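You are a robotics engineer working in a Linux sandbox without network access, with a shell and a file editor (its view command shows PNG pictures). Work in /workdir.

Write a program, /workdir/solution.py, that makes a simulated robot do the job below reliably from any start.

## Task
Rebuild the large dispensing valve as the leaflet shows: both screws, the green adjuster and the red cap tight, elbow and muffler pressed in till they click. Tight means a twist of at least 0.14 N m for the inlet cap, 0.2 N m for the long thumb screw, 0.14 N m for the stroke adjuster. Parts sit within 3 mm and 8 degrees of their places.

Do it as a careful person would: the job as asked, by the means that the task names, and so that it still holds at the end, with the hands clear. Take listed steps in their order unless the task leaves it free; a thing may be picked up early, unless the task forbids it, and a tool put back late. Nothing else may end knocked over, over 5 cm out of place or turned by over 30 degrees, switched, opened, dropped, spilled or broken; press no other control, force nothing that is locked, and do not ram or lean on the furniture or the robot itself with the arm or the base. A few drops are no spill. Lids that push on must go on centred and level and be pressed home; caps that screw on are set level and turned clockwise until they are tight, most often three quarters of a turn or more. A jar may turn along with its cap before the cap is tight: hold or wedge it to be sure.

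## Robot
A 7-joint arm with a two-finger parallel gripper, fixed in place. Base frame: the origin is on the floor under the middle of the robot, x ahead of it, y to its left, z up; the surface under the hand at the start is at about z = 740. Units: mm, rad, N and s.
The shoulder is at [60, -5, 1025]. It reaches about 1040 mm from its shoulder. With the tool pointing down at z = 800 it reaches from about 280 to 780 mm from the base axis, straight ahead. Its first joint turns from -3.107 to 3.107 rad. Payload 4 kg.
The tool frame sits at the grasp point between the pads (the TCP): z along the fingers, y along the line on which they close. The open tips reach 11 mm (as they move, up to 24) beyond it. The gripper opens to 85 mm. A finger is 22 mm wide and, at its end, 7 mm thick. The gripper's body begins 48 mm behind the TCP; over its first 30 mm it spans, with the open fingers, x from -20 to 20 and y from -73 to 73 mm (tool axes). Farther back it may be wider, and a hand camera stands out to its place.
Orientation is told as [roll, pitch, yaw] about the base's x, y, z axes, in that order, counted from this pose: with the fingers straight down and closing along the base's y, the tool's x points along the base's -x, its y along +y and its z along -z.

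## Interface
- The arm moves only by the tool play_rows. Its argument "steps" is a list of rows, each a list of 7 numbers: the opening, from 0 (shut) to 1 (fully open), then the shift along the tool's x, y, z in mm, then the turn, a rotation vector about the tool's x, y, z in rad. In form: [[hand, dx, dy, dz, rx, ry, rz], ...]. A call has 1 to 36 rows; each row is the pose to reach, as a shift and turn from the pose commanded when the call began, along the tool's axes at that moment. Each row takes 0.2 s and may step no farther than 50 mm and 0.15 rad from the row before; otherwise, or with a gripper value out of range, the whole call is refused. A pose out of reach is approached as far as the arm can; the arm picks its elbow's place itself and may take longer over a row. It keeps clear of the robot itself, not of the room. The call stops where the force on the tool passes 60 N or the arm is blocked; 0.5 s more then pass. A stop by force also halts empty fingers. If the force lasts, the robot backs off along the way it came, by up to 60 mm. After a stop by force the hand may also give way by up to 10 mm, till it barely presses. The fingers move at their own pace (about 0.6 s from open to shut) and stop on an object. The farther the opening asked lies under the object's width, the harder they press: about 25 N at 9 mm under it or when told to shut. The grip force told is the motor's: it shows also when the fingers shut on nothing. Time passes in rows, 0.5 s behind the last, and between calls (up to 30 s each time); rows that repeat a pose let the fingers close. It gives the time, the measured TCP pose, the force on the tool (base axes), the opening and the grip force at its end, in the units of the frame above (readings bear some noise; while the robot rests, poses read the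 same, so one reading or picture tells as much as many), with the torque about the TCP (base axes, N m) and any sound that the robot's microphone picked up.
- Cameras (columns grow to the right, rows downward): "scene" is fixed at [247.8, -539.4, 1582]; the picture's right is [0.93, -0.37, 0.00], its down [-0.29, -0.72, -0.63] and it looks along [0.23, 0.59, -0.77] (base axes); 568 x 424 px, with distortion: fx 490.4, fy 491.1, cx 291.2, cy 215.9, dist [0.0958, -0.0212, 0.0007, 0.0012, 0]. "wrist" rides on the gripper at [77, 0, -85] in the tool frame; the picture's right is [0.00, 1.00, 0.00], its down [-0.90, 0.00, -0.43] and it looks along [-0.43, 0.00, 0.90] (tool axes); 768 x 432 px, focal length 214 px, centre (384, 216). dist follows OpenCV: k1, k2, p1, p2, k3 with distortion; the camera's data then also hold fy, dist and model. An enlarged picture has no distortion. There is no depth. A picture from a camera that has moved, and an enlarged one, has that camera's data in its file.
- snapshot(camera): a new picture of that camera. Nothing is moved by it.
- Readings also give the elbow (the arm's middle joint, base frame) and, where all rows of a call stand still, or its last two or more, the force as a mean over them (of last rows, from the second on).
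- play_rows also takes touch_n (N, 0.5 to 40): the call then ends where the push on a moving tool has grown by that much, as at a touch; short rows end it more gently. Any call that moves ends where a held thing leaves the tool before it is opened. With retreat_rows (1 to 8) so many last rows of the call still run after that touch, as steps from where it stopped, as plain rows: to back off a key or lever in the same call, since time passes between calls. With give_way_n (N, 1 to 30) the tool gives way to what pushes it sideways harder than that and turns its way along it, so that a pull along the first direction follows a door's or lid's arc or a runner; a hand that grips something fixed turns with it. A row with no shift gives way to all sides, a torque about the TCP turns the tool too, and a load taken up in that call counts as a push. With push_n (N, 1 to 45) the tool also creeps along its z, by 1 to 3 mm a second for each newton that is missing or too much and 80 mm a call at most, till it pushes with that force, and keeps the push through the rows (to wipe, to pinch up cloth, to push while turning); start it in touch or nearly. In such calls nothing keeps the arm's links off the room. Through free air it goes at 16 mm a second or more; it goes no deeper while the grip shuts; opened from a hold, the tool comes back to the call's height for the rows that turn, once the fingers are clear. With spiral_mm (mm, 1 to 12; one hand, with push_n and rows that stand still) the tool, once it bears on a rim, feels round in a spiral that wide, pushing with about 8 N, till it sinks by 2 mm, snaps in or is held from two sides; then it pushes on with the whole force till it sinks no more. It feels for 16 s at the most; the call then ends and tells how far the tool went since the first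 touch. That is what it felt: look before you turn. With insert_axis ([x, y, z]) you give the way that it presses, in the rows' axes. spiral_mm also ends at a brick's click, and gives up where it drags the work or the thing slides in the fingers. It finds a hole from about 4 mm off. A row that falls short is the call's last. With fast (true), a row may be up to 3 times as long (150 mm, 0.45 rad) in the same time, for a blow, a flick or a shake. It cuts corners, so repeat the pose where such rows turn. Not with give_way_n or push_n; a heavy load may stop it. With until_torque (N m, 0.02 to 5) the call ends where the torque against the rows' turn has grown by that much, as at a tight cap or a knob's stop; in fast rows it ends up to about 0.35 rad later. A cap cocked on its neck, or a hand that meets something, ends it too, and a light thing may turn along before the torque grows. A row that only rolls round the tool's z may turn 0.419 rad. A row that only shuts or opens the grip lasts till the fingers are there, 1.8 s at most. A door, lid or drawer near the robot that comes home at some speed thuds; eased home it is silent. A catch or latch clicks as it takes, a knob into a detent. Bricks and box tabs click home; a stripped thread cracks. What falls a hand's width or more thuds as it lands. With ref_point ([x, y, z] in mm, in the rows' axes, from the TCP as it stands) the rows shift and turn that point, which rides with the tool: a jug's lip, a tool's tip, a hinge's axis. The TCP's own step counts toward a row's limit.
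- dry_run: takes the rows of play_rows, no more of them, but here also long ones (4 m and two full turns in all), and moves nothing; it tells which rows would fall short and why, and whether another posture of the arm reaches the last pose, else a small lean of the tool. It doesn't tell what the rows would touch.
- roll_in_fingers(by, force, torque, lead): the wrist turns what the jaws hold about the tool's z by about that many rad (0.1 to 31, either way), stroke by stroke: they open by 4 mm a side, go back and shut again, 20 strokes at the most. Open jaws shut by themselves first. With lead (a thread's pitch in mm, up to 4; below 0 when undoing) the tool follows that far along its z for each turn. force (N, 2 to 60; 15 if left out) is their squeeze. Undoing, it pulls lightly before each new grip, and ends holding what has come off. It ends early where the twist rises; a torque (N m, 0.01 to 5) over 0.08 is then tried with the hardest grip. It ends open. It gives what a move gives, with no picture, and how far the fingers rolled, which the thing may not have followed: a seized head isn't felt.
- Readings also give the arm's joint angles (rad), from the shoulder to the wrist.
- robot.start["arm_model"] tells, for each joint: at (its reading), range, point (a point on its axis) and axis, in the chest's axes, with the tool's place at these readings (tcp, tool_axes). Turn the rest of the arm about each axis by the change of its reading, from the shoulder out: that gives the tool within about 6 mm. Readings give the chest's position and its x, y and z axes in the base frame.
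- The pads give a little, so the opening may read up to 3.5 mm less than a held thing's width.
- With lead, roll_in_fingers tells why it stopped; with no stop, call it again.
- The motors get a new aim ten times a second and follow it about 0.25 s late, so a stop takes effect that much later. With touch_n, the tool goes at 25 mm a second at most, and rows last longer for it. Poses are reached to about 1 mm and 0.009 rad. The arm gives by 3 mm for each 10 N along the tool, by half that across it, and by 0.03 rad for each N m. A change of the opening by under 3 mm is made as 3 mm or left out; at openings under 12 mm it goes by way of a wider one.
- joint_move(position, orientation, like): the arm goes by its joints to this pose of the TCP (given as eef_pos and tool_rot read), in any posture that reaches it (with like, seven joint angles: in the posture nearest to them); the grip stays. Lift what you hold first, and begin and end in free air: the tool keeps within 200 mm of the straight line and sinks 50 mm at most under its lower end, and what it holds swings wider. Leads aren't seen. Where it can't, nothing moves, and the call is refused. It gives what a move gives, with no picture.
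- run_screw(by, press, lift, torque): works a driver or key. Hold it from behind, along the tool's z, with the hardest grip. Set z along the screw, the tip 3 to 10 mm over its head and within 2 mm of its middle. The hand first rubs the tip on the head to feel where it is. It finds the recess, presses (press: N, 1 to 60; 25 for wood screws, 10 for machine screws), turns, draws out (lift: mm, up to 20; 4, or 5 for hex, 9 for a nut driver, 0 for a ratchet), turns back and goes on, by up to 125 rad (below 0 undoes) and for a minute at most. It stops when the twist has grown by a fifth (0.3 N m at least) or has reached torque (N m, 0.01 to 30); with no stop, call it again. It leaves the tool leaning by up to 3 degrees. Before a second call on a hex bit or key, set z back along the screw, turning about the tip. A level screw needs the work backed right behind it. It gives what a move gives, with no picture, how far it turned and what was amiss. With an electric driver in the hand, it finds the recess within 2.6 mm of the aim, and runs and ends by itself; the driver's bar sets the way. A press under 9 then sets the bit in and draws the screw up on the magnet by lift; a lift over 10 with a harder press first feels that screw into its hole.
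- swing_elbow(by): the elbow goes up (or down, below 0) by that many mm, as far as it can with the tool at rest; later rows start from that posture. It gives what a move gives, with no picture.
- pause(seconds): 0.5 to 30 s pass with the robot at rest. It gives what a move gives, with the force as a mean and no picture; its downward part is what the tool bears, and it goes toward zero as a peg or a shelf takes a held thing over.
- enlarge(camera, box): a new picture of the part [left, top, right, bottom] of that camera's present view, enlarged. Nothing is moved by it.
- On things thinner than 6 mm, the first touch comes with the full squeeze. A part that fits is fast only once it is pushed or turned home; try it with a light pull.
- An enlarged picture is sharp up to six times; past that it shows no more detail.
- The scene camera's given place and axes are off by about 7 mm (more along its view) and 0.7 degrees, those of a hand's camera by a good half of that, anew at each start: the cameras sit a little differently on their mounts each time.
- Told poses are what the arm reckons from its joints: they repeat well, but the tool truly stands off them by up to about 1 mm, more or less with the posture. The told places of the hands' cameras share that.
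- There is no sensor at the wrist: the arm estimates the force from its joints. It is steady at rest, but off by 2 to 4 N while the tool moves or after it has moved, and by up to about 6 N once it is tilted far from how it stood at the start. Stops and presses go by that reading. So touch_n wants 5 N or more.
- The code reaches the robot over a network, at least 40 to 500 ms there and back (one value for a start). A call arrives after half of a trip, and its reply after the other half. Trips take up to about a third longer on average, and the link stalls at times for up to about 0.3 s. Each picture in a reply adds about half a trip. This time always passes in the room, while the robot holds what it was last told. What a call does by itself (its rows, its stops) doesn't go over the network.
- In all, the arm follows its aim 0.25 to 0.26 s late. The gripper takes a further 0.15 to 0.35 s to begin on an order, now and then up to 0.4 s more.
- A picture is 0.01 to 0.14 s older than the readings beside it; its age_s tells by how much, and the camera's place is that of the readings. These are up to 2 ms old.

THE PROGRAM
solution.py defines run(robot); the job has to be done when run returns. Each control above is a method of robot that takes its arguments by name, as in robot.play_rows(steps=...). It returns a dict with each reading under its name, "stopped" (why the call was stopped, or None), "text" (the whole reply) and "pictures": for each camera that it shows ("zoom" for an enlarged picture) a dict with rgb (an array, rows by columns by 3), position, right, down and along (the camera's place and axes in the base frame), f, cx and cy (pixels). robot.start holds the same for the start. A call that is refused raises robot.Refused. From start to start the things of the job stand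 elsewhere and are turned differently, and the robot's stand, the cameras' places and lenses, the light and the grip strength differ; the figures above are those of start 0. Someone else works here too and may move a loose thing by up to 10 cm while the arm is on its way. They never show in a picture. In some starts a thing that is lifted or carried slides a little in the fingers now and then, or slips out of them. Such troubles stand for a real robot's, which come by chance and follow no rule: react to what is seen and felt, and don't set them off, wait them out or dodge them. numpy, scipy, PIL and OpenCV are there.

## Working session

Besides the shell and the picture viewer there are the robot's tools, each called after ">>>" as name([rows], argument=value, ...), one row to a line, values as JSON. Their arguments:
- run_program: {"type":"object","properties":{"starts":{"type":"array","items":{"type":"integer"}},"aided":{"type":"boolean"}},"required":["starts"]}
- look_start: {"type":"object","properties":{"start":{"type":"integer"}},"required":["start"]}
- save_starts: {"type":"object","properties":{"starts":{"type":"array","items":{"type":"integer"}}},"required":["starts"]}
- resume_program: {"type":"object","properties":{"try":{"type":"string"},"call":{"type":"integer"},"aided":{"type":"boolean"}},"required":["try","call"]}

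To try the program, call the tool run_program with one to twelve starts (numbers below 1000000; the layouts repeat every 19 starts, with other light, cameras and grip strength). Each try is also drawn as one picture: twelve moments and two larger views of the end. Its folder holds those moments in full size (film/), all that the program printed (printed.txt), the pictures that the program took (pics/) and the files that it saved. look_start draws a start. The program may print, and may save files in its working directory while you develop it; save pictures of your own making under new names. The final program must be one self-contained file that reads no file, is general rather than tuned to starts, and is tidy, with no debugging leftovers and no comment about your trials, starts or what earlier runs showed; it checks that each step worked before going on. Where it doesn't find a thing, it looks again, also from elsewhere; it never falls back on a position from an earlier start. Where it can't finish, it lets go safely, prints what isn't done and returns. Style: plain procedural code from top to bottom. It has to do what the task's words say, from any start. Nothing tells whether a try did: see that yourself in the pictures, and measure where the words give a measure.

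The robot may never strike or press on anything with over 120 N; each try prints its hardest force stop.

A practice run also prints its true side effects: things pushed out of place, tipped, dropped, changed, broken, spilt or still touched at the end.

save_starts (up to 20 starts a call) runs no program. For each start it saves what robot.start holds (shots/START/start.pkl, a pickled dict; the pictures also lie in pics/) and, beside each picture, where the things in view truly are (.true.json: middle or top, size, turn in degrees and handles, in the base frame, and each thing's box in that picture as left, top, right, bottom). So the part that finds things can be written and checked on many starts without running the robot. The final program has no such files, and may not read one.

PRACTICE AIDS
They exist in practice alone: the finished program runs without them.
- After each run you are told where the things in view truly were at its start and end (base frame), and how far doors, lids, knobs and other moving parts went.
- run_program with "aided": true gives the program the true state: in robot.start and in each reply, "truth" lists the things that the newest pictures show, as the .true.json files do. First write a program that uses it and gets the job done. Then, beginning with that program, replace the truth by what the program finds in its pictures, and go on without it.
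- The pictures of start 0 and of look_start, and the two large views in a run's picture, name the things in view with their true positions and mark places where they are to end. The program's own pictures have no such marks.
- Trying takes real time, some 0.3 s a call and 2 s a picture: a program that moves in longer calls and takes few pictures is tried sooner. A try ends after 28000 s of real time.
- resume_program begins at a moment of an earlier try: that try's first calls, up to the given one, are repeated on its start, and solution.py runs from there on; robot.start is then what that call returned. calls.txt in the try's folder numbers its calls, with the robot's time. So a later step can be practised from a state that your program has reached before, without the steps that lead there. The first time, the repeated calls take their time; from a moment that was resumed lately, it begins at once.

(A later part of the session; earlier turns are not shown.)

```bash
cd /workdir; cat src/f_look.py src/g_find.py
```

```text
# ---------------------------------------------------------------- taking pictures

def look(points, margin=10.0):
    """A picture from the hand, enlarged to hold the points and a margin (in mm) round them."""
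    wide = SimpleNamespace(pose=tool_now() @ state.camera, f=state.focal, centre=state.frame / 2)
    pixels = project(wide, points)
    spans = np.ptp(pixels, axis=0) + 2 * margin * abs(pixels_per_mm(wide, np.mean(points, axis=0)))
    half = np.clip(max(spans / state.frame), 1 / 6, 1) * state.frame / 2
    middle = np.clip((pixels.min(axis=0) + pixels.max(axis=0)) / 2, half, state.frame - half)
    return enlarged(middle, half)


def told_camera(picture):
    """The camera's pose as a picture tells it, less the height by which it tops what the tool's readings imply."""
    axes = Rotation.from_matrix(np.transpose([picture["right"], picture["down"], picture["along"]])).as_matrix()
    return pose_of(picture["position"] - 1.1 * UP, axes)


def enlarged(middle, half):
    reply = state.robot.enlarge(camera="wrist", box=np.r_[middle - half, middle + half].tolist())
    picture = reply["pictures"]["zoom"]
    tool = told_camera(picture) @ np.linalg.inv(state.mount)
    return SimpleNamespace(rgb=picture["rgb"], f=picture["f"], centre=np.array([picture["cx"], picture["cy"]]) - 0.5,
                           tool=tool, pose=tool @ state.camera, fields={}, maps=None,
                           truth=reply.get("truth"),
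                           covers=[(fingers(state.reply["gripper_width"]), tool)])


def viewpoint(target, yaw, slant, distance):
    """The tool's pose that shows a point from a distance, along a ray that slants from upright."""
    tool = tool_pose((0, 0, 0), yaw, 0.36 - slant)
    ray = tool[:3, :3] @ [-math.sin(0.36), 0, math.cos(0.36)]
    return pose_of(target - distance * ray - apply(tool, state.camera[:3, 3])) @ tool


def look_from(points, yaw, slant, distance, margin):
    """Takes the camera to a viewpoint, farther off where the hand lacks room, and gives a picture of the points."""
    middle, others = (points.min(axis=0) + points.max(axis=0)) / 2, obstacles()
    for farther in range(0, 400, 25):
        tool = viewpoint(middle, yaw, slant, distance)
        tool = within_reach(raised(tool, farther))
        if hand_room(tool, state.opening, others) > 15:
            break
    travel(tool)
    return look(points, margin)


def sighting(view, model, pose, covers=()):
    """A model's edge points (in its frame) with the pixels that show them, after a free fit to a picture."""
    for _ in range(2):
        pose, match = refine([view], model, pose, (4, 4, 6, 0.015, 0.015, 0.015), None, (4, 3, 2, 2), covers)
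    points, pixels, normals = seen_edges(view, model, pose, covers)
    offsets, clear = edge_offsets(view, pixels, normals, 2)
    weights = clear / (1 + (1.25 * offsets) ** 2) ** 2
    return SimpleNamespace(view=view, match=match, points=unapply(pose, points), normals=normals,
                           pixels=pixels + offsets[:, None] * normals,
                           weights=np.sqrt(weights / (weights.sum() + 1e-9)) / pixels_per_mm(view, pose[:3, 3]))


def misses_in(sight, pose):
    """How far a sighting's points miss their edges, with the model at a pose and the camera as it is now reckoned."""
    sight.view.pose = sight.view.tool @ state.camera
    return ((project(sight.view, apply(pose, sight.points)) - sight.pixels) * sight.normals).sum(axis=1) * sight.weights


def calibrate(valve, wides):
    """Finds the valve's place, and the camera's on the hand, from all round the valve and from the open fingers."""
    views, of_valve, of_pads, rough = [], [], [], valve.pose
    for quarters, slant, distance in ((1, 0.6, 300), (1, 0.1, 180), (2, 0.1, 330), (2, 0.55, 210), (3, 0.6, 300), (3, 0.1, 180)):
        view = look_from(hull_of(valve), quarters * PI / 2, slant, distance, 10)
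        ray = unit(rough[:3, 3] - view.pose[:3, 3])
        pose = search(view, valve.model, [pose_of(depth * ray) @ rough for depth in range(-15, 16, 3)], 18, view.covers)[0]
        of_valve.append(sighting(view, valve.model, pose, view.covers))
        views.append(view)

    def misfit(x):
        state.camera = state.mount @ pose_of(x[:3], spin(x[3:6]))
        valve.pose = turned_about(pose_of(x[6:9]) @ rough, rough[:3, 3], x[9])
        return np.concatenate([x / [4, 4, 8, 0.01, 0.01, 0.01, 20, 20, 0.2, 0.1]]
                              + [4.5 * misses_in(sight, valve.pose) for sight in of_valve if sight.match > 0.4]
                              + [5 * misses_in(sight, sight.view.tool) for sight in of_pads if sight.match > 0.4])

    def settle():
        misfit(optimize.least_squares(misfit, np.zeros(10), x_scale="jac").x)
        note("mount", np.linalg.inv(state.mount) @ state.camera, "valve", valve.pose, np.array([s.match for s in of_valve]), np.array([np.linalg.norm(misses_in(s, valve.pose)) for s in of_valve] + [np.linalg.norm(misses_in(s, s.view.tool)) for s in of_pads[:2]]))
        for view in views + wides:
            view.pose = view.tool @ state.camera

    settle()
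    of_valve = [sighting(view, valve.model, valve.pose, view.covers) for view in views]
    of_pads = [sighting(view, OPEN_PADS, view.tool) for view in wides]
    settle()
    for view in views: shot(view, "cal", (valve.model, valve.pose))
    return sum(sight.match > 0.4 for sight in of_valve) >= 4


def survey(shift):
    """Enlarged pictures that cover the table in reach, and a wide one from each of their places.

    A shift of 1 or -1 moves the pictures' borders and shows everything under another angle.
    """
    tiles, wides = [], []
    columns = [-310, 20, 350][::1 if state.aim[1, 3] < 0 else -1]
    for x in (310, 480, 650, 820):
        for y in columns:
            middle = np.array([x + 35 * shift, y + 45 * shift, TABLE])
            tool = viewpoint(middle, PI + 0.15 * shift, (690 - x) / 1100 + 0.25 * shift, 400)
            travel(within_reach(raised(tool, max(0.0, LOOKOUT - tool[2, 3]))))
            tiles.append(look(middle + CORNERS * [125, 225, 0], 0))
            wides.append(enlarged(state.frame / 2, state.frame / 2))
        columns.reverse()
    return tiles, wides


# ---------------------------------------------------------------- finding things

# Colours as ranges of log(red / green), log(blue / green) and log(green), each less that of the table's wood.
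COLOURS = {
    "wood": (-0.06, 0.07, -0.09, 0.09, -0.9, 0.3), "red": (0.17, 3, -0.1, 0.6, -3, 3),
    "orange": (0.11, 0.6, -2, -0.08, -3, 3), "yellow": (-0.2, 0.08, -3, -0.15, -0.1, 3),
    "brass": (-0.22, 0.16, -0.9, -0.07, -3, 3), "tan": (-0.14, 0.04, -0.25, 0.04, 0.06, 3),
    "green": (-3, -0.19, -1, 0.08, -3, 3), "blue": (-3, -0.17, 0.3, 3, -3, 3),
    "white": (-0.25, 0, 0.04, 0.36, -0.2, 3), "dark": (-0.3, 0.05, 0.02, 0.4, -5, -0.25),
    "slate": (-0.3, 0.07, -0.06, 0.4, -5, -0.15), "metal": (-0.26, 0.02, 0.0, 0.36, -5, 3),
    "cream": (-0.25, -0.08, -0.25, 0.1, 0.05, 3), "bleached wood": (-0.3, 0.07, -0.09, 0.16, -0.9, 0.7),
}
STAND_LEAN = 0.45
IN_GLARE = {"brass": "white", "slate": "white", "yellow": "cream"}


def tints(view):
    logs = np.log(cv2.GaussianBlur(view.rgb.astype(np.float32), (0, 0), 0.8) + 6)
    return np.dstack([logs[..., 0] - logs[..., 1], logs[..., 2] - logs[..., 1], logs[..., 1]])


def learn_wood(views):
    """The tint of the table: the commonest warm one in the pictures."""
    values = np.vstack([tints(view)[::6, ::6, :2].reshape(-1, 2) for view in views])
    values = values[values[:, 0] - values[:, 1] > 0.12]
    state.wood = np.median(values, axis=0)


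def colour_map(view, colour):
    """How well each pixel fits a colour, in per cent."""
    if not view.maps:
        values = tints(view) - np.r_[state.wood, 0].astype(np.float32)
        small = values[::4, ::4]
        wooden = (np.hypot(small[..., 0], small[..., 1]) < 0.08).astype(np.float32) + 1e-6
        light = cv2.blur(small[..., 2] * wooden, (45, 45)) + 0.02 * np.average(small[..., 2], weights=wooden)
        values[..., 2] -= cv2.resize(light / (cv2.blur(wooden, (45, 45)) + 0.02), values.shape[1::-1])
        view.maps = {"tints": np.int16(1000 * values)}
    if colour not in view.maps:
        low, high = np.float32(1000 * np.reshape(COLOURS[colour], (3, 2)).T)
        inside = np.minimum(view.maps["tints"] - low, high - view.maps["tints"]) / np.float32([0.6, 0.8, 1.4])
        view.maps[colour] = np.uint8(np.clip(50 + np.minimum.reduce(cv2.split(inside)), 0, 100))
        if colour in IN_GLARE:
            view.maps[colour] = np.maximum(view.maps[colour], np.uint8(0.4 * colour_map(view, IN_GLARE[colour])))
        if colour == "wood":
            view.maps[colour] = np.maximum(view.maps[colour], colour_map(view, "bleached wood") * (view.rgb[..., 0] > 245))
    return view.maps[colour]


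def mean_fit(view, colour, points):
    """The mean fit of a colour over points (last axis but one), leaving out those that the picture misses."""
    pixels = project(view, points)
    shown = in_frame(view, pixels, 0)
    return (sample(colour_map(view, colour), pixels) / 100 * shown).sum(axis=-1) / np.maximum(
        shown.sum(axis=-1), 0.7 * shown.shape[-1])


def colour_score(view, points, colours):
    """How well coloured points agree with the picture; a rare colour counts for more than its share."""
    kinds, counts = np.unique(colours, return_counts=True)
    fits = [mean_fit(view, colour, points[..., colours == colour, :]) for colour in kinds]
    return np.exp(np.average(np.log(np.array(fits) + 0.05), axis=0, weights=np.sqrt(counts)))


def silhouette(view, solids, pose, margin):
    """The pixels that placed solids cover, with a margin in mm."""
    mask = np.zeros(view.rgb.shape[:2], np.uint8)
    for solid in solids:
        corners = apply(pose @ solid.pose, solid.corners)
        if unapply(view.pose, corners)[:, 2].min() > 10:
            rim = cv2.convexHull(np.round(project(view, corners)).astype(np.int32))
            cv2.fillConvexPoly(mask, rim, 1)
            cv2.polylines(mask, [rim], True, 1, max(1, round(2 * margin * pixels_per_mm(view, corners.mean(axis=0)))))
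    return mask > 0


def explained(view, things, margin):
    """The pixels that the fingers and known things cover."""
    placed = view.covers + [(thing.model, thing.pose) for thing in things]
    return np.any([silhouette(view, model.solids, pose, margin) for model, pose in placed], axis=0)


def likeness(view, model, pose, covers):
    """How well a placed model agrees with a picture in its edges and in its colours."""
    _, pixels, normals = seen_edges(view, model, pose, covers)
    skin = apply(pose, model.skin)
    shown = in_sight(model, model.skin, unapply(pose, view.pose[:3, 3])) & uncovered(view, skin, covers)
    if len(pixels) < 8 or shown.sum() < 8:
        return 0.0, 0.0
    blur = 1.0 if pixels_per_mm(view, pose[:3, 3]) < 3.5 else 2.0
    return (max(0.0, float(edge_scores(view, pixels, normals, np.zeros((1, 2)), blur)[0])),
            float(colour_score(view, skin[shown], model.colours[shown])))


def covers_round(view, thing):
    """The fingers and the other things that may hide a thing from the camera."""
    near = spatial.cKDTree(hull_of(thing)[::10, :2])
    return view.covers + [(other.model, other.pose) for name, other in state.things.items() if other is not thing
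                          and name != state.held and near.query(hull_of(other)[::10, :2])[0].min() < 70]


def wood_round(view, thing, taken):
    """The share of wood just outside a thing's outline."""
    inner, outer = (silhouette(view, thing.model.solids, thing.pose, margin) for margin in (2.5, 5.5))
    return float(np.r_[colour_map(view, "wood")[outer & ~inner & ~taken] / 100, 0.5].mean())


def new_thing(kind, pose):
    return SimpleNamespace(kind=kind, model=MODELS[kind], pose=pose)


def hull_of(thing):
    return apply(thing.pose, thing.model.hull)


def middle_of(thing):
    return apply(thing.pose, thing.model.hull.mean(axis=0))


def is_round(thing):
    """Whether a thing, as it stands, looks the same from all sides."""
    return abs(thing.pose[2, 2]) > 0.9 and all(solid.radii is not None and not solid.pose[:3, 3].any()
                                                for solid in thing.model.solids)


def edges_near(view):
    """For each of twelve directions in a picture, how clear an edge that runs so lies within 3 mm of each pixel."""
    if "edges" not in view.maps:
        size = 2 * round(3 * view.f / (view.pose[2, 3] - TABLE)) + 1
        disc = cv2.getStructuringElement(cv2.MORPH_ELLIPSE, (size, size))
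        view.maps["edges"] = np.array([np.int8(cv2.dilate(edge_field(view, 1.0).turns @ np.float32([cos, sin]), disc))
                                       for cos, sin, _ in -100 * circle(1, 0, PI / 6)[0]])
    return view.maps["edges"]


def stencil(thing):
    """Points on a resting thing's edges, round it, and on its skin (the one deepest in its main colour first)."""
    eye, mix = unapply(thing.pose, 900 * UP), np.random.default_rng(0).permutation
    shown = in_sight(thing.model, thing.model.skin, eye)
    skin, colours = apply(thing.pose, thing.model.skin[shown]), thing.model.colours[shown]
    edges, along = outline(thing.model, eye)
    edges, along = apply(thing.pose, edges), along @ thing.pose[:3, :3].T
    level = mix(np.flatnonzero(np.abs(along[:, 2]) < 0.7))[:40]
    names, counts = np.unique(colours, return_counts=True)
    main = colours == names[counts.argmax()]
    depth = spatial.cKDTree(np.vstack([edges, skin[~main]])[:, :2]).query(skin[:, :2])[0]
    chosen = np.concatenate([[(depth * main).argmax()]] + [mix(np.flatnonzero(colours == name))[:16] for name in names])
    grid = grid_shifts(np.linalg.norm(edges[:, :2], axis=1).max() + 9, 2)
    fence = mix(grid[np.abs(spatial.cKDTree(hull_of(thing)[:, :2]).query(grid)[0] - 7) < 1])[:20]
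    return SimpleNamespace(points=skin[chosen], colours=colours[chosen], edges=edges[level], along=along[level],
                           fence=np.c_[fence, np.full(len(fence), 10)], width=np.ptp(edges[:, :2], axis=0).min())


def edge_fit(view, places, edges, along):
    """The mean fit of a picture's edges to those of a stencil, at each of its places."""
    middle = places.mean(axis=0)
    steps = project(view, middle + edges + along) - project(view, middle + edges)
    maps = edges_near(view)
    directions = np.round(np.arctan2(steps[:, 1], steps[:, 0]) / PI * len(maps)).astype(int) % len(maps)
    x, y, z = (np.float32(places[:, 0] - view.pose[:3, 3]) @ axis.astype(np.float32)[:, None] + np.float32(edges @ axis)
               for axis in view.pose[:3, :3].T)
    columns, rows = ((value / z * np.float32(view.f) + np.float32(centre + 0.5)).astype(np.int32)
                     for value, centre in zip((x, y), view.centre))
    shown = (columns > 0) & (columns < maps.shape[2]) & (rows > 0) & (rows < maps.shape[1])
    fits = maps.take((directions * maps.shape[1] + rows) * maps.shape[2] + columns, mode="clip")
    return (fits * shown).sum(axis=1) / np.maximum(shown.sum(axis=1), 0.75 * len(edges)) / 100


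def rough_guesses(views, masks, kind, rest):
    """The likeliest poses of a resting thing in some pictures, by its colours and its edges."""
    marks, found = stencil(new_thing(kind, rest)), []
    for view, taken in zip(views, masks):
        scale = view.f / (view.pose[2, 3] - TABLE)
        wood = cv2.blur(colour_map(view, "wood"), (15, 15)) > 85
        to_wood = cv2.distanceTransform(np.uint8(~wood), cv2.DIST_L2, 3) / scale - 10
        likely = (colour_map(view, marks.colours[0]) > 25) & ~taken & (to_wood < marks.width)
        stride = round(scale * np.clip(marks.width / 7, 2.5, 4))
        pixels = np.argwhere(likely[::stride, ::stride])[:, ::-1] * stride
        anchors = on_plane(view, pixels, TABLE + marks.points[0, 2])
        for yaw in [0] if is_round(new_thing(kind, rest)) else np.arange(40) * PI / 20:
            turn = spin(yaw * UP)
            places = (anchors - turn @ marks.points[0])[:, None]
            if len(places):
                scores = np.maximum(edge_fit(view, places, marks.edges @ turn.T, marks.along @ turn.T), 0) ** 2
                best = np.argsort(-scores)[:60]
                scores = scores[best] * np.sqrt(colour_score(view, places[best] + marks.points @ turn.T, marks.colours)
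                                                * mean_fit(view, "wood", places[best] + marks.fence @ turn.T))
                found += [(scores[k], view, taken, new_thing(kind, pose_of(places[best[k], 0], turn) @ rest))
                          for k in np.argsort(-scores)[:10]]
    return found


def fit_resting(view, thing, reach, sway, covers):
    """A resting thing's pose, fitted to a picture from a place and turn that are off by up to reach and sway."""
    turns = [0] if is_round(thing) else np.linspace(-sway, sway, 5)
    pose = search(view, thing.model, [turned_about(thing.pose, middle_of(thing), turn) for turn in turns], reach, covers)[0]
    return refine([view], thing.model, pose, (3, 3, 1e-3, 1e-5, 1e-5, 0.1 if len(turns) > 1 else 1e-5),
                  reaches=(4, 3, 2, 2), covers=covers)[0]


def sightings(views, masks, kind, rests, count=8):
    """Fitted guesses at where a thing is, each with a score from 0 to 1."""
    chosen = []
    for score, view, taken, thing in sorted((guess for rest in rests for guess in rough_guesses(views, masks, kind, rest)),
                                            key=lambda guess: -guess[0]):
        if len(chosen) < count and score > 0.1 and not any(
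                seen is view and np.linalg.norm(middle_of(other) - middle_of(thing)) < 15
                and apart(other.pose, thing.pose)[1] < 0.5 for seen, _, other in chosen):
            chosen.append((view, taken, thing))
    for view, taken, thing in chosen:
        thing.pose = fit_resting(view, thing, 7, 0.16, view.covers)
        thing.score = math.prod(likeness(view, thing.model, thing.pose, view.covers)) * wood_round(view, thing, taken)
    return sorted((thing for _, _, thing in chosen), key=lambda thing: -thing.score)


def is_free(thing, others):
    """Whether a thing keeps out of the others."""
    middles = apply(thing.pose, thing.model.hull[::9])
    return all(np.mean(np.min([gap_to(solid, unapply(other.pose, middles)) for solid in other.model.solids], axis=0) < 3) < 0.25
               for other in others)


def identify(views, wanted, least):
    """Gives each wanted name (with its kind's ways to rest) the best sighting that no better one lays claim to."""
    masks = [explained(view, state.things.values(), 1) for view in views]
    found = [(name, thing) for name, rests in wanted.items() if name not in state.things
             for thing in sightings(views, masks, kind_of(name), rests)]
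    for name, thing in sorted(found, key=lambda pair: -pair[1].score):
        if name not in state.things and thing.score > least and is_free(thing, state.things.values()):
            state.things[name] = thing


def kind_of(name):
    return "screw" if name.endswith("screw") else name


def screws_in_rack():
    """The screws that stand in the tall rack's holes; they also show where just the rack is."""
    rack, found = state.things["tall rack"], []
    view = look_from(apply(rack.pose, CORNERS * [80, 15, 60] + 60 * UP), PI, 0.45, 270, 15)
    for mouth in rack.model.holes:
        in_hole = pose_of((mouth.at[0], 0, 4))
        thing = new_thing("screw", rack.pose @ in_hole)
        thing.pose = fit_resting(view, thing, 16, 0, view.covers)
        rack_pose = thing.pose @ np.linalg.inv(in_hole)
        thing.score = math.prod(likeness(view, thing.model, thing.pose, view.covers + [(rack.model, rack_pose)]))
        note("screw in rack", thing.score, thing.pose[:3, 3] - rack.pose[:3, 3])
        if thing.score > 0.15:
            found.append(thing)
            rack.pose = rack_pose
    shot(view, "rack", *[(thing.model, thing.pose) for thing in found], (rack.model, rack.pose))
    return found


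def map_room(views):
    """Maps the table's top and the clutter on it: points through which neither wood nor a known thing shows.

    What is tall there is a leaflet's stand, which leans back.
    """
    ticks = np.arange(200, 1050, 5.0), np.arange(-650, 650, 5.0), TABLE + np.r_[0:41:8, 60:281:20]
    grid = np.stack(np.meshgrid(*map(np.float32, ticks), indexing="ij"), -1)
    blocked, strange = np.ones(grid.shape[:3], bool), np.zeros(grid.shape[:3], bool)
    steepest = np.zeros(grid.shape[:3], np.float32)
    for view in views:
        wood = cv2.medianBlur(np.uint8(colour_map(view, "wood") > 50), 3)
        unknown, open_view = np.uint8(~explained(view, state.things.values(), 5)), ~explained(view, [], 5)
        depths = [cv2.distanceTransform(mask, cv2.DIST_L2, 3) for mask in (wood, unknown)]
        for level in range(grid.shape[2]):
            cells = np.nonzero(blocked[..., level]) + (level,)
            pixels = project(view, grid[cells])
            size = 4 * view.f / np.maximum(unapply(view.pose, grid[cells])[:, 2], 1)
            clear, foreign = (lookup(depth, pixels) > size for depth in depths)
            steep = unit(view.pose[:3, 3] - grid[cells])[:, 2] * lookup(open_view, pixels)
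            strange[cells] = np.where(steep > steepest[cells], foreign, strange[cells])
            steepest[cells] = np.maximum(steep, steepest[cells])
            blocked[cells] = ~clear
    patches = ndimage.label(ndimage.binary_opening(~blocked[..., 0], iterations=3))[0]
    table_top = np.zeros(blocked.shape[:2], np.uint8)
    cells = np.argwhere(patches == np.bincount(patches[patches > 0]).argmax())
    cv2.fillConvexPoly(table_top, cv2.convexHull(cells[:, ::-1].astype(np.int32)), 1)
    solid = blocked & strange & ndimage.binary_erosion(table_top, iterations=5)[..., None]
    tall = ndimage.binary_opening(np.logical_and.accumulate(solid[..., 5:], axis=2)[..., 1:], np.ones((4, 4, 1)))
    for level, z in enumerate(ticks[2][6:]):
        tall[..., level] &= ndimage.shift(solid[..., 5], (round(STAND_LEAN * (z - TABLE) / 5), 0), order=0)
    state.clutter = np.vstack([cells[mask & ~ndimage.binary_erosion(mask)] for cells, mask in
                               ((grid[:, :, 1:6], solid[..., 1:6]), (grid[::2, ::2, 6:], tall[::2, ::2]))])
    state.table_top = grid[::3, ::3, 0, :2][ndimage.binary_erosion(table_top, iterations=12)[::3, ::3]]


def take_stock(shift):
    """Surveys the table and finds on it the valve, the racks, all parts that are still loose and the clutter."""
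    tiles, wides = survey(shift)
    if "valve" not in state.things:
        learn_wood(tiles)
        identify(tiles, {"valve": RESTS["valve"]}, 0.1)
        map_room(tiles + wides)
        if "valve" not in state.things or not calibrate(state.things["valve"], wides):
            state.things = {}
            return
        for view in tiles + wides:
            view.pose = view.tool @ state.camera
    for k, (a, b) in enumerate(zip(tiles, wides) if shift == 0 else ()): dump(a, "t%02d" % k), dump(b, "w%02d" % k)
    loose = [name for name in SOCKETS if name not in state.done]
    state.things = {name: thing for name, thing in state.things.items() if name not in loose}
    for names in (["tall rack", "low rack", "cover", "cylinder", "plate"], [name for name in loose if name in MODELS]):
        identify(tiles, {name: RESTS[name][:2 if name == "elbow" else 1] for name in names}, 0.15)
    if "tall rack" in state.things:
        state.things.update(zip([name for name in loose if kind_of(name) == "screw"], screws_in_rack()))
    identify(tiles, {name: RESTS[kind_of(name)] for name in loose}, 0.3)
    map_room(tiles + wides)
    note("stock", {name: round(thing.score, 2) for name, thing in state.things.items() if thing.score < 0.3}, "missing", [name for name in loose if name not in state.things])


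def look_for(name):
    """Finds a part again, first round where it was last and then all over the table."""
    if name in state.things:
        area = np.r_[middle_of(state.things.pop(name))[:2], TABLE] + CORNERS * [130, 130, 0]
        for yaw, slant in ((PI, 0.2), (PI / 2, 0.35), (3 * PI / 2, 0.35)):
            view = look_from(area, bearing(area.mean(axis=0)) + yaw, slant, 330, 0)
            identify([view], {name: RESTS[kind_of(name)]}, 0.25)
            shot(view, "look for " + name, *[(t.model, t.pose) for k, t in state.things.items() if k == name])
            if name in state.things:
                note("found again", name, state.things[name].pose, state.things[name].score)
                return
    for shift in (1, -1):
        take_stock(shift)
        if name in state.things:
            return
    raise Unfinished(f"the {name} can't be found")
```

```bash
cd /workdir; cat src/h_handle.py src/i_job.py src/z_dev.py
```

```text
# ---------------------------------------------------------------- planning grasps

def grasp_spec(width, height, x=0.0, turns=None, lean=0.0, squeeze=10.0):
    """Where a part is held, the turns that leave it in its place (None: any), and how far the hand may lean there."""
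    return SimpleNamespace(width=width, point=np.array([x, 0, height]), turns=turns, lean=lean, squeeze=squeeze)


GRASPS = {
    "strainer": grasp_spec(14.3, 25), "cap": grasp_spec(28, 19), "seat": grasp_spec(21, 16),
    "lantern ring": grasp_spec(21, 13.5), "packing": grasp_spec(21, 10), "plate": grasp_spec(44, 9, turns=(0, PI)),
    "cylinder": grasp_spec(44, 30, turns=(0, PI)), "buffer ring": grasp_spec(28, 11, squeeze=3),
    "piston": grasp_spec(14, 84.5, lean=0.95), "spring": grasp_spec(19.7, 20), "cup": grasp_spec(25.2, 9),
    "cover": grasp_spec(44, 12, x=-18, turns=(0,)), "screw": grasp_spec(24.8, 112.5, lean=0.95),
    "adjuster": grasp_spec(28.2, 45, lean=0.95), "elbow": grasp_spec(25.4, 28, x=6.2, turns=(0,), lean=0.95),
    "muffler": grasp_spec(17.1, 35, lean=0.95),
}
PAD_DEPTH = 6.0


def tips_height(tool, width):
    return lowest(fingers(width).solids, tool)


def grasp_at(thing, yaw, tilt):
    """The tool's pose that holds a thing at its grasp point, or as near over it as the table allows."""
    spec = GRASPS[thing.kind]
    tool = tool_pose((0, 0, 0), yaw, tilt)
    tool[:3, 3] = apply(thing.pose, spec.point) - (tip_reach(spec.width) - PAD_DEPTH) * tool[:3, 2]
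    return raised(tool, max(0.0, TABLE + 2 - tips_height(tool, spec.width)))


def closing_yaws(thing):
    """The yaws at which the fingers can close on a thing."""
    if thing.kind == "elbow":
        across = thing.pose[:3, 0]
    elif GRASPS[thing.kind].turns:
        across = thing.pose[:3, 1]
    elif abs(thing.pose[2, 2]) < 0.9:
        across = np.cross(thing.pose[:3, 2], UP)
    else:
        return PI / 2 + np.arange(20) * PI / 10
    return heading(across) + np.array([-PI / 2, PI / 2])


def open_width(thing, tool, points):
    """The widest handy opening for a grasp, and the room that it leaves."""
    width = GRASPS[thing.kind].width
    for spare in (24, 16, 10):
        room = min(hand_room(raised(tool, rise), width + spare, points) for rise in (0, 25, 55))
        if room > 5:
            break
    return width + spare, room


def grasps(thing, points):
    """The ways to take a thing, each with a cost for leaning and for lack of room."""
    points, found = points[np.linalg.norm(points[:, :2] - thing.pose[:2, 3], axis=1) < 380], []
    yaws = closing_yaws(thing)
    for yaw in yaws:
        for tilt in (0, 0.2, -0.2, 0.35, -0.35, 0.5, -0.5, 0.65, -0.65, 0.8, -0.8):
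            tool = grasp_at(thing, yaw, tilt)
            if reachable(tool) and reachable(raised(tool, 55)):
                opening, room = open_width(thing, tool, points)
                if room > 1:
                    failures = sum(apart(tool, other)[0] < 20 and apart(tool, other)[1] < 0.5 for other in state.failed)
                    found.append(SimpleNamespace(tool=tool, opening=opening, grip=np.linalg.inv(tool) @ thing.pose,
                                                 cost=abs(tilt) + 3 / room + 0.08 * abs(roll_of(tool) - PI) + failures))
                    if len(yaws) > 2 and thing.pose[2, 2] > 0:
                        break
    return sorted(found, key=lambda grasp: grasp.cost)


def release_pose(kind, grip, goal, mouth):
    """The tool's pose that brings a held thing to its goal, or as near as the fingers may come to the mouth."""
    tool = goal @ np.linalg.inv(grip)
    return raised(tool, max(0.0, mouth + 2.5 - tips_height(tool, GRASPS[kind].width)))


def plan_insertion(kind, options, place, points, turns):
    """The cheapest pair of a grasp and a pose of the hand that puts a thing into a socket, or None."""
    host, spec, plans = state.things[place.host], GRASPS[kind], []
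    for grasp in options:
        goal = host.pose @ place.pose
        tool = goal @ np.linalg.inv(grasp.grip)
        if abs(tilt_of(tool)) > spec.lean + 0.05 or abs(tool[2, 1]) > 0.1:
            continue
        for turn in turns or PI / 2 + np.arange(8) * PI / 4 - yaw_of(tool):
            spot = turned_about(goal, goal[:3, 3], turn)
            low = release_pose(kind, grasp.grip, spot, host.pose[2, 3] + place.mouth)
            high = raised(spot, place.rise) @ np.linalg.inv(grasp.grip)
            if reachable(low) and reachable(high):
                cost = grasp.cost + 1.2 * abs(tilt_of(low)) + 0.2 * abs(wrap(yaw_of(low) - PI / 2))
                plans.append(SimpleNamespace(grasp=grasp, cost=cost, low=low, high=high, place=place,
                                             spot=np.linalg.inv(host.pose) @ spot))
    for plan in sorted(plans, key=lambda plan: plan.cost):
        if min(hand_room(tool, spec.width + 8, points) for tool in (plan.low, plan.high)) > 1.5:
            return plan
    return None


def plan_next(thing, place, points):
    """A plan that takes a thing into its socket or, failing that, stands a lying elbow in a rack."""
    options = grasps(thing, points)
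    plan = plan_insertion(thing.kind, options, place, points, GRASPS[thing.kind].turns)
    if plan is None and thing.kind == "elbow" and thing.pose[2, 2] < 0.9:
        holes = [socket("tall rack", x, 31, 44) for x in (-62, 0, 62)] + [socket("low rack", 0, 6, 19)]
        plans = [plan_insertion("elbow", options, hole_, points, None) for hole_ in holes if hole_.host in state.things]
        plans = [plan for plan in plans if plan and reachable(tool_pose(plan.high[:3, 3] + 60 * UP, PI))]
        plan = min(plans, key=lambda plan: plan.cost, default=None)
    return plan


def free_spots(points, near):
    """Some roomy places on the table that are easy to reach, the best first."""
    grid = state.table_top
    radius = np.linalg.norm(grid - SHOULDER[:2], axis=1)
    room = np.minimum(spatial.cKDTree(points[:, :2]).query(grid)[0], 110)
    worth = room - 0.15 * np.abs(radius - 480) - 0.03 * np.linalg.norm(grid - near[:2], axis=1)
    spots = []
    for index in np.argsort(-worth):
        if all(np.linalg.norm(grid[index] - spot) > 70 for spot in spots) and len(spots) < 4:
            spots.append(grid[index])
    return spots


def plan_rest(thing, place, points):
    """A plan that sets a thing down elsewhere on the table, or another way up, so that it can go on from there."""
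    options = grasps(thing, points)
    rests = [rest for rest in RESTS[thing.kind] if rest[2, 2] > thing.pose[2, 2] - 0.3]
    for spot in free_spots(points, thing.pose[:3, 3]):
        plans = []
        for grasp in options[:12]:
            for rest in rests:
                across = (rest @ np.linalg.inv(grasp.grip))[:3, 1]
                if GRASPS[thing.kind].turns is None:
                    rest = rest @ pose_of(axes=spin(UP * (PI / 2 - heading(grasp.grip[1, :3]))))
                    across = (rest @ np.linalg.inv(grasp.grip))[:3, 1]
                for roll in np.arange(1, 8) * PI / 4:
                    turn = bearing(spot) + roll + PI / 2 - heading(across)
                    goal = pose_of(np.r_[spot, TABLE], spin(turn * UP)) @ rest
                    low = goal @ np.linalg.inv(grasp.grip)
                    if abs(across[2]) < 0.3 and abs(tilt_of(low)) < 0.95 and reachable(low):
                        plans.append(SimpleNamespace(grasp=grasp, low=low, goal=goal, place=None, cost=grasp.cost
                                                     - 3 * rest[2, 2] + abs(tilt_of(low)) + 0.1 * abs(roll - PI)))
        for plan in sorted(plans, key=lambda plan: plan.cost)[:16]:
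            moved = new_thing(thing.kind, plan.goal)
            if (hand_room(plan.low, GRASPS[thing.kind].width + 8, points) > 5
                    and room_round(thing.model.solids, plan.goal, points) > 10
                    and (thing.pose[2, 2] < -0.9 or plan_next(moved, place, points))):
                return plan
    return None


# ---------------------------------------------------------------- picking up and setting down

def refit(view, thing):
    """Fits a resting thing to a close picture, near where it is thought to be; tells whether it is there."""
    covers = covers_round(view, thing)
    pose = fit_resting(view, thing, 12, 0.12, covers)
    edges, colours = likeness(view, thing.model, pose, covers)
    shot(view, "refit " + thing.kind, (thing.model, pose))
    note("refit", thing.kind, "e", edges, "c", colours, "moved", pose[:3, 3] - thing.pose[:3, 3])
    if edges * math.sqrt(colours) < 0.17:
        return False
    thing.pose = pose
    return True


def still_held():
    """Whether the fingers still hold their load; a lost load is thought to lie under the hand."""
    thing = state.things[state.held]
    if not -4.5 < state.reply["gripper_width"] - GRASPS[thing.kind].width < 3:
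        note("LOST", state.held, state.reply["gripper_width"], state.reply["stopped"], state.reply.get("heard"))
        thing.pose = pose_of(np.r_[tool_now()[:2, 3] - middle_of(thing)[:2], 0]) @ thing.pose
        state.held = None
        set_opening(state.reply["gripper_width"] + 10)
    return state.held is not None


def pick(name, grasp):
    """Looks at a thing from over it, takes it and lifts it; tells whether it is in the hand."""
    thing = state.things[name]
    spec = GRASPS[thing.kind]
    state.opening = grasp.opening
    depth = hull_of(thing)[:, 2].max() - tips_height(grasp.tool, spec.width)
    hover = within_reach(raised(grasp.tool, depth + 35))
    if not travel(hover) or not refit(look(hull_of(thing), 18), thing):
        return False
    yaw = min(closing_yaws(thing), key=lambda yaw: abs(wrap(yaw - yaw_of(grasp.tool))))
    tool = grasp_at(thing, yaw, tilt_of(grasp.tool))
    play(straight(state.aim, raised(tool, depth + 10), 15))
    if not glide(tool, 5, touch_n=12) and tool_now()[2, 3] > tool[2, 3] + 2:
        note("STOPPED on the way down", state.reply["stopped"], tool_now()[:3, 3] - tool[:3, 3], force_now())
        glide(hover)
        return False
    set_opening(spec.width - spec.squeeze)
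    note("closed", name, state.reply["gripper_width"], "off", tool_now()[:3, 3] - tool[:3, 3], force_now())
    state.held, state.grip = name, np.linalg.inv(tool_now()) @ thing.pose
    state.grip[:3, 3] -= [0, apply(state.grip, spec.point)[1], 0]
    if still_held():
        glide(raised(state.aim, 55 if thing.kind == "screw" else 30), 15)
    return state.held is not None and still_held()


def let_go(pose):
    """Opens the fingers and lifts them off a thing that is left at a pose."""
    thing = state.things[state.held]
    thing.pose, state.held = pose, None
    set_opening(GRASPS[thing.kind].width + 8)
    glide(raised(state.aim, max(10.0, hull_of(thing)[:, 2].max() + 15 - tips_height(state.aim, 0))), 15)


def measure_grip(view):
    """Fits the held thing to a picture, both as it was taken and as it would hang after a slide."""
    thing, tool = state.things[state.held], tool_now()
    taken = tool @ state.grip
    frame = pose_of(apply(taken, GRASPS[thing.kind].point), tool[:3, :3])
    steady = refine([view], thing.model, taken, (0.6, 0.3, 0.2, 0.004, 0.01, 0.004), frame, (8, 6, 4, 3, 2), view.covers)[0]
    swung = [moved_by(taken, np.array([0, 0, 0, 0, angle, 0]), frame) for angle in np.linspace(-0.3, 0.3, 13)]
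    slid = search(view, thing.model, swung, 9, view.covers, np.array([UP, 0.1 * tool[:3, 1]]))[0]
    slid = refine([view], thing.model, slid, (0.2, 0.3, 1, 0.004, 0.05, 0.004), frame, (8, 6, 4, 3, 2), view.covers)[0]
    fits = [likeness(view, thing.model, pose, view.covers)[0] for pose in (steady, slid)]
    change = lambda pose: np.r_[unapply(frame, apply(pose, GRASPS[thing.kind].point)), Rotation.from_matrix(tool[:3, :3].T @ pose[:3, :3] @ taken[:3, :3].T @ tool[:3, :3]).as_rotvec()[1]]
    note("grip", thing.kind, np.array(fits), change(steady), change(slid), "SLID" * bool(fits[1] > 1.25 * fits[0]))
    true_note(view, thing, taken)
    state.grip = np.linalg.inv(tool) @ (slid if fits[1] > 1.25 * fits[0] else steady)


def set_down(goal):
    """Sets the held thing down at a pose where it can rest."""
    thing = state.things[state.held]
    travel(raised(goal @ np.linalg.inv(state.grip), 55 if thing.kind == "screw" else 20))
    if still_held():
        low = release_pose(thing.kind, state.grip, raised(goal, -0.5), TABLE - 1)
        glide(low, 2.5, touch_n=6)
        note("set down", tool_now()[:3, 3] - low[:3, 3], force_now())
        let_go(goal)


def feel_for_hole():
    """Presses the held thing down in a widening spiral till it sinks no more."""
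    rows = [[state.opening / FULLY_OPEN, 0, 0, 0, 0, 0, 0]] * 3
    state.reply = state.robot.play_rows(steps=rows, push_n=10, spiral_mm=4, insert_axis=(-state.aim[2, :3]).tolist())
    state.aim = tool_now()
    note("SPIRAL", state.reply["stopped"], state.reply["text"].split("chest axes")[1][50:])


def insert(plan):
    """Carries the held thing over its socket, aims by a picture of both and lowers it; tells whether it went in."""
    thing, place = state.things[state.held], plan.place
    host = state.things[place.host]

    def over(host_pose):
        return raised(host_pose @ plan.spot, place.rise) @ np.linalg.inv(state.grip)

    for _ in range(2):
        arrived = travel(over(host.pose))
        if not still_held() or not arrived:
            return False
        mouth = apply(host.pose, [place.pose[0, 3], 0, place.mouth])
        view = look(np.vstack([apply(tool_now() @ state.grip, thing.model.hull), mouth + CORNERS * [20, 20, 0]]), 12)
        measure_grip(view)
        covers = covers_round(view, host) + [(thing.model, tool_now() @ state.grip)]
        host_pose, match = refine([view], host.model, host.pose, (0.5, 0.5, 0.05, 0.001, 0.001, 0.002), covers=covers)
        shot(view, "insert " + state.held, (thing.model, tool_now() @ state.grip), (host.model, host_pose))
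        low = release_pose(thing.kind, state.grip, host_pose @ plan.spot, host_pose[2, 3] + place.mouth)
        wanted = max(low[2, 3], (host_pose @ plan.spot @ np.linalg.inv(state.grip))[2, 3] + place.slack)
        glide(over(host_pose), 5)
        glide(raised(state.aim, 4 - HOVER), 5)
        note("host", match, host_pose[:3, 3] - host.pose[:3, 3], "aim error", tool_now()[:3, 3] - state.aim[:3, 3])
        glide(low, 2.5, touch_n=10)
        note("lowered", state.held, "short", tool_now()[2, 3] - wanted, "off", tool_now()[:2, 3] - low[:2, 3], force_now(), state.reply.get("heard"))
        if still_held() and tool_now()[2, 3] > wanted + 2:
            feel_for_hole()
            note("after spiral short", tool_now()[2, 3] - wanted, "off", tool_now()[:2, 3] - low[:2, 3], force_now())
        if not state.held or not still_held():
            return False
        if tool_now()[2, 3] < wanted + 3.5:
            return True
        glide(raised(state.aim, over(host_pose)[2, 3] - state.aim[2, 3]), 8)
    return False


# ---------------------------------------------------------------- the job

def height_in_place(name):
    """How far above its expected pose a part is seen in the valve; None where it isn't seen from any side."""
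    thing, place = state.things[name], SOCKETS[name]
    host, hull = state.things[place.host], hull_of(thing)
    mouth = apply(host.pose, [place.pose[0, 3], 0, place.mouth])
    sunk = hull[:, 2].max() < mouth[2] + 5
    points = np.vstack([hull[hull[:, 2] > min(mouth[2], hull[:, 2].max() - 1)], mouth + CORNERS * [25, 25, 0]])
    heights = []
    for yaw in (PI / 2, PI, 3 * PI / 2):
        view = look_from(points, yaw, 0.3 if sunk else 0.6, 200, 10)
        host_pose = refine([view], host.model, host.pose, (0.5, 0.5, 0.05, 1e-4, 1e-4, 0.002),
                           covers=covers_round(view, host))[0]
        covers, expected = covers_round(view, thing), host_pose @ np.linalg.inv(host.pose) @ thing.pose
        pose = search(view, thing.model, [raised(expected, rise) for rise in np.arange(-2, 13, 2)], 0.7, covers)[0]
        pose = refine([view], thing.model, pose, (0.3, 0.3, 2, 1e-4, 1e-4, 0.02), covers=covers)[0]
        edges, colours = likeness(view, thing.model, pose, covers)
        shot(view, "check " + name, (thing.model, pose), (host.model, host_pose))
        note("check", name, "e", edges, "c", colours, "off", pose[:3, 3] - expected[:3, 3], wrap(heading(pose[:3, 0]) - heading(expected[:3, 0])))
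        if edges * math.sqrt(colours) > 0.22:
            heights.append(pose[2, 3] - expected[2, 3])
            if heights[-1] < SEATED:
                break
    return min(heights, default=None)


def press(name, force):
    """Presses on a part's top with the shut fingertips; tells whether it was heard to click."""
    thing = state.things[name]
    tool = tool_pose(np.r_[thing.pose[:2, 3], hull_of(thing)[:, 2].max() + tip_reach(0)], PI / 2)
    state.opening = 0.0
    if not travel(raised(tool, 25)):
        return False
    glide(raised(tool, 5))
    glide(raised(tool, -14), 1.2, touch_n=force)
    heard = state.reply.get("heard")
    note("press", name, tool_now()[:3, 3] - tool[:3, 3], force_now(), state.reply["stopped"], heard)
    glide(raised(tool, 30))
    return heard is not None and "snap" in heard


def tighten(name):
    """Takes a standing part from above and turns it in; tells whether it came to its torque twice running."""
    thing, place = state.things[name], SOCKETS[name]
    tool = grasp_at(thing, 3 * PI / 2, 0.0)
    state.opening = GRASPS[thing.kind].width + 12
    if not travel(raised(tool, 35)) or not glide(tool, 5, touch_n=12):
        return False
    stops = 0
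    for _ in range(7):
        state.reply = state.robot.roll_in_fingers(by=31, force=15, torque=place.torque, lead=place.lead)
        state.aim = tool_now()
        note("roll", name, state.reply["stopped"], state.reply.get("fingers rolled"), state.reply.get("strokes"), state.aim[:3, 3] - tool[:3, 3], state.reply.get("heard"))
        stops = stops + 1 if "torque" in (state.reply["stopped"] or "") else 0
        if stops == 2:
            break
    glide(raised(state.aim, 35))
    return stops == 2


def bring(name):
    """Takes a part from the table into its socket, by way of another resting place where the hand needs one."""
    place, state.failed = SOCKETS[name], []
    lost = name not in state.things
    for _ in range(9):
        if lost:
            look_for(name)
        thing, points = state.things[name], obstacles(name)
        plan = plan_next(thing, place, points) or plan_rest(thing, place, points)
        if plan is None:
            raise Unfinished(f"the hand finds no way to take the {name}")
        note("plan", name, "pick", yaw_of(plan.grasp.tool), tilt_of(plan.grasp.tool), plan.grasp.opening, "put", plan.place and plan.place.host, plan.low[:3, 3], yaw_of(plan.low), tilt_of(plan.low))
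        lost = not pick(name, plan.grasp)
        if lost:
            state.failed.append(plan.grasp.tool)
        elif plan.place is None:
            set_down(plan.goal)
        elif not insert(plan):
            lost = True
            if state.held:
                set_down(thing.pose)
        elif plan.place is not place:
            let_go(state.things[plan.place.host].pose @ plan.spot)
        else:
            let_go(raised(state.things[place.host].pose @ place.pose, place.slack))
            height = 0.0 if name == "seat" else height_in_place(name)
            if height is not None:
                return height
            lost = True
    raise Unfinished(f"the {name} didn't get into its place")


def install(name):
    """Puts a part in, makes it fast where it has a thread or a catch, and checks that it sits in its place."""
    place = SOCKETS[name]
    height = bring(name)
    if height > SEATED:
        press(name, 12)
        height = height_in_place(name)
    if height is None or height > SEATED:
        raise Unfinished(f"the {name} doesn't sit in its place")
    if FAST and place.lead: state.done.append(name); return
    if place.lead and not (tighten(name) or tighten(name)):
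        raise Unfinished(f"the {name} doesn't get tight")
    if place.slack and not place.lead and not (press(name, 24) or press(name, 38)):
        raise Unfinished(f"the {name} doesn't click home")
    if place.slack:
        state.things[name].pose = raised(state.things[name].pose, -place.slack)
        height = height_in_place(name)
        if height is None or height > SEATED:
            raise Unfinished(f"the {name} hasn't gone all the way in")
    state.done.append(name)


def begin(robot):
    picture = robot.start["pictures"]["wrist"]
    state.robot, state.reply = robot, robot.start
    state.aim, state.opening = tool_now(), FULLY_OPEN
    state.camera = state.mount = np.linalg.inv(state.aim) @ told_camera(picture)
    state.focal, state.frame = picture["f"], np.array(picture["rgb"].shape[1::-1], float)
    state.things, state.clutter, state.done, state.failed = {}, np.zeros((0, 3)), [], []
    state.held, state.grip = None, None
    unwind()


def withdraw():
    """Puts back whatever is still in the hand, and takes the hand up and away from the work."""
    if state.held:
        set_down(state.things[state.held].pose)
    travel(HOME)


def run(robot):
    begin(robot) if RESUME is None else resume(robot)
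    try:
        for shift in (0, 1, -1):
            if "valve" not in state.things:
                take_stock(shift)
        if "valve" not in state.things:
            raise Unfinished("the valve can't be found")
        for name in SOCKETS:
            checkpoint()
            if name in state.done: continue
            if name == STOP: break
            install(name)
    except (Unfinished, robot.Refused) as reason:
        print(f"Stopped: {reason}. Not done: {', '.join(name for name in SOCKETS if name not in state.done)}.")
    withdraw()
    summary()


# ---- dev only
import pickle, os, time, json
NM = {'carbide seat':'seat','lantern ring':'lantern ring','stem packing':'packing','isolator plate':'plate','air cylinder':'cylinder','buffer ring':'buffer ring','closing spring':'spring','spring cup':'cup','cylinder cover':'cover','inlet strainer':'strainer','needle piston':'piston','inlet cap':'cap','long thumb screw':'screw','stroke adjuster':'adjuster','air elbow':'elbow','exhaust muffler':'muffler'}
def _fmt(a):
    if isinstance(a, np.ndarray):
        if a.shape == (4, 4):
            return '<%s %s>' % (np.round(a[:3, 3], 2).tolist(), np.round(Rotation.from_matrix(a[:3, :3]).as_rotvec(), 4).tolist())
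        return str(np.round(a, 3 if np.abs(a).max(initial=0) < 0.2 else 2).tolist())
    if isinstance(a, (float, np.floating)): return '%.2f' % a
    return str(a)
_log = []
def note(*args):
    line = ' '.join(['[%4.0f]' % state.reply['time_s'], *map(_fmt, args)])
    if any(w in line for w in ('REFUSED', 'LOST', 'SLID', 'SPIRAL', 'STOPPED', 'found again', 'travel cut', 'stock')): _log.append(line[:150])
    with open('log.txt', 'a') as f: f.write(line + '\n')
def summary():
    print('\n'.join(_log[:12])); print('done', len(state.done))
def resume(robot):
    state.robot, state.reply = robot, robot.start
    restore(RESUME)
FAST, STOP, RESUME = True, 'strainer', None
_shots = [0]
def shot(view, name, *placed):
    im = view.rgb.copy()
    for (model, pose), col in zip(placed, [(255, 0, 255), (0, 255, 0), (0, 255, 255), (255, 128, 0)] * 9):
        px = seen_edges(view, model, pose, getattr(view, 'covers', ()))[1]
        for u, v in px: cv2.circle(im, (int(round(u * 16)), int(round(v * 16))), 14, col, -1, cv2.LINE_AA, 4)
    _shots[0] += 1
    tag = 'o%03d_%s' % (_shots[0], name.replace(' ', '_'))
    cv2.imwrite(tag + '.jpg', im[..., ::-1])
    pickle.dump(dict(rgb=view.rgb, pose=view.pose, f=view.f, centre=view.centre, tool=tool_now(), width=state.reply['gripper_width'],
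                     placed=[p for _, p in placed], truth=state.reply.get('truth'), things={k: (t.kind, t.pose) for k, t in state.things.items()}, held=state.held, grip=state.grip, wood=getattr(state, 'wood', None)), open(tag + '.pkl', 'wb'))
def checkpoint():
    d = {k: v for k, v in vars(state).items() if k not in ('robot', 'reply', 'things')}
    d['things'] = {k: {a: b for a, b in vars(t).items() if a != 'model'} for k, t in state.things.items()}
    pickle.dump(d, open('ck_%05d.pkl' % round(state.reply['time_s']), 'wb'))
    note('checkpoint', len(state.done))
def restore(path):
    d = pickle.load(open(path, 'rb'))
    vars(state).update(d)
    state.things = {k: SimpleNamespace(model=MODELS[t['kind']], **t) for k, t in d['things'].items()}
def peek(name):
    t = state.things[name]
    view = look(apply(t.pose, t.model.hull), 25)
    shot(view, 'peek ' + name, (t.model, t.pose))
def seed_from_truth():
    for name, (kind, pose) in pickle.load(open('/workdir/seeds.pkl', 'rb'))[SEED].items():
        state.things[name] = SimpleNamespace(kind=kind, model=MODELS[kind], pose=pose)
SEED = 0
def dump(view, tag):
    pickle.dump(dict(rgb=view.rgb, pose=view.pose, f=view.f, centre=view.centre, tool=view.covers[0][1], width=state.reply['gripper_width'], placed=[]), open('o_' + tag + '.pkl', 'wb'))
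def true_note(view, thing, pose):
    mid = apply(pose, (thing.model.hull.min(0) + thing.model.hull.max(0)) / 2)
    near = [t for t in view.truth or [] if NM.get(t['name']) == thing.kind and np.linalg.norm(t['centre'] - mid) < 40]
    for t in near: note('   truth', thing.kind, np.array(t['centre']) - mid, 'tilt', t['tilt'], 'yaw', t['yaw'])
```

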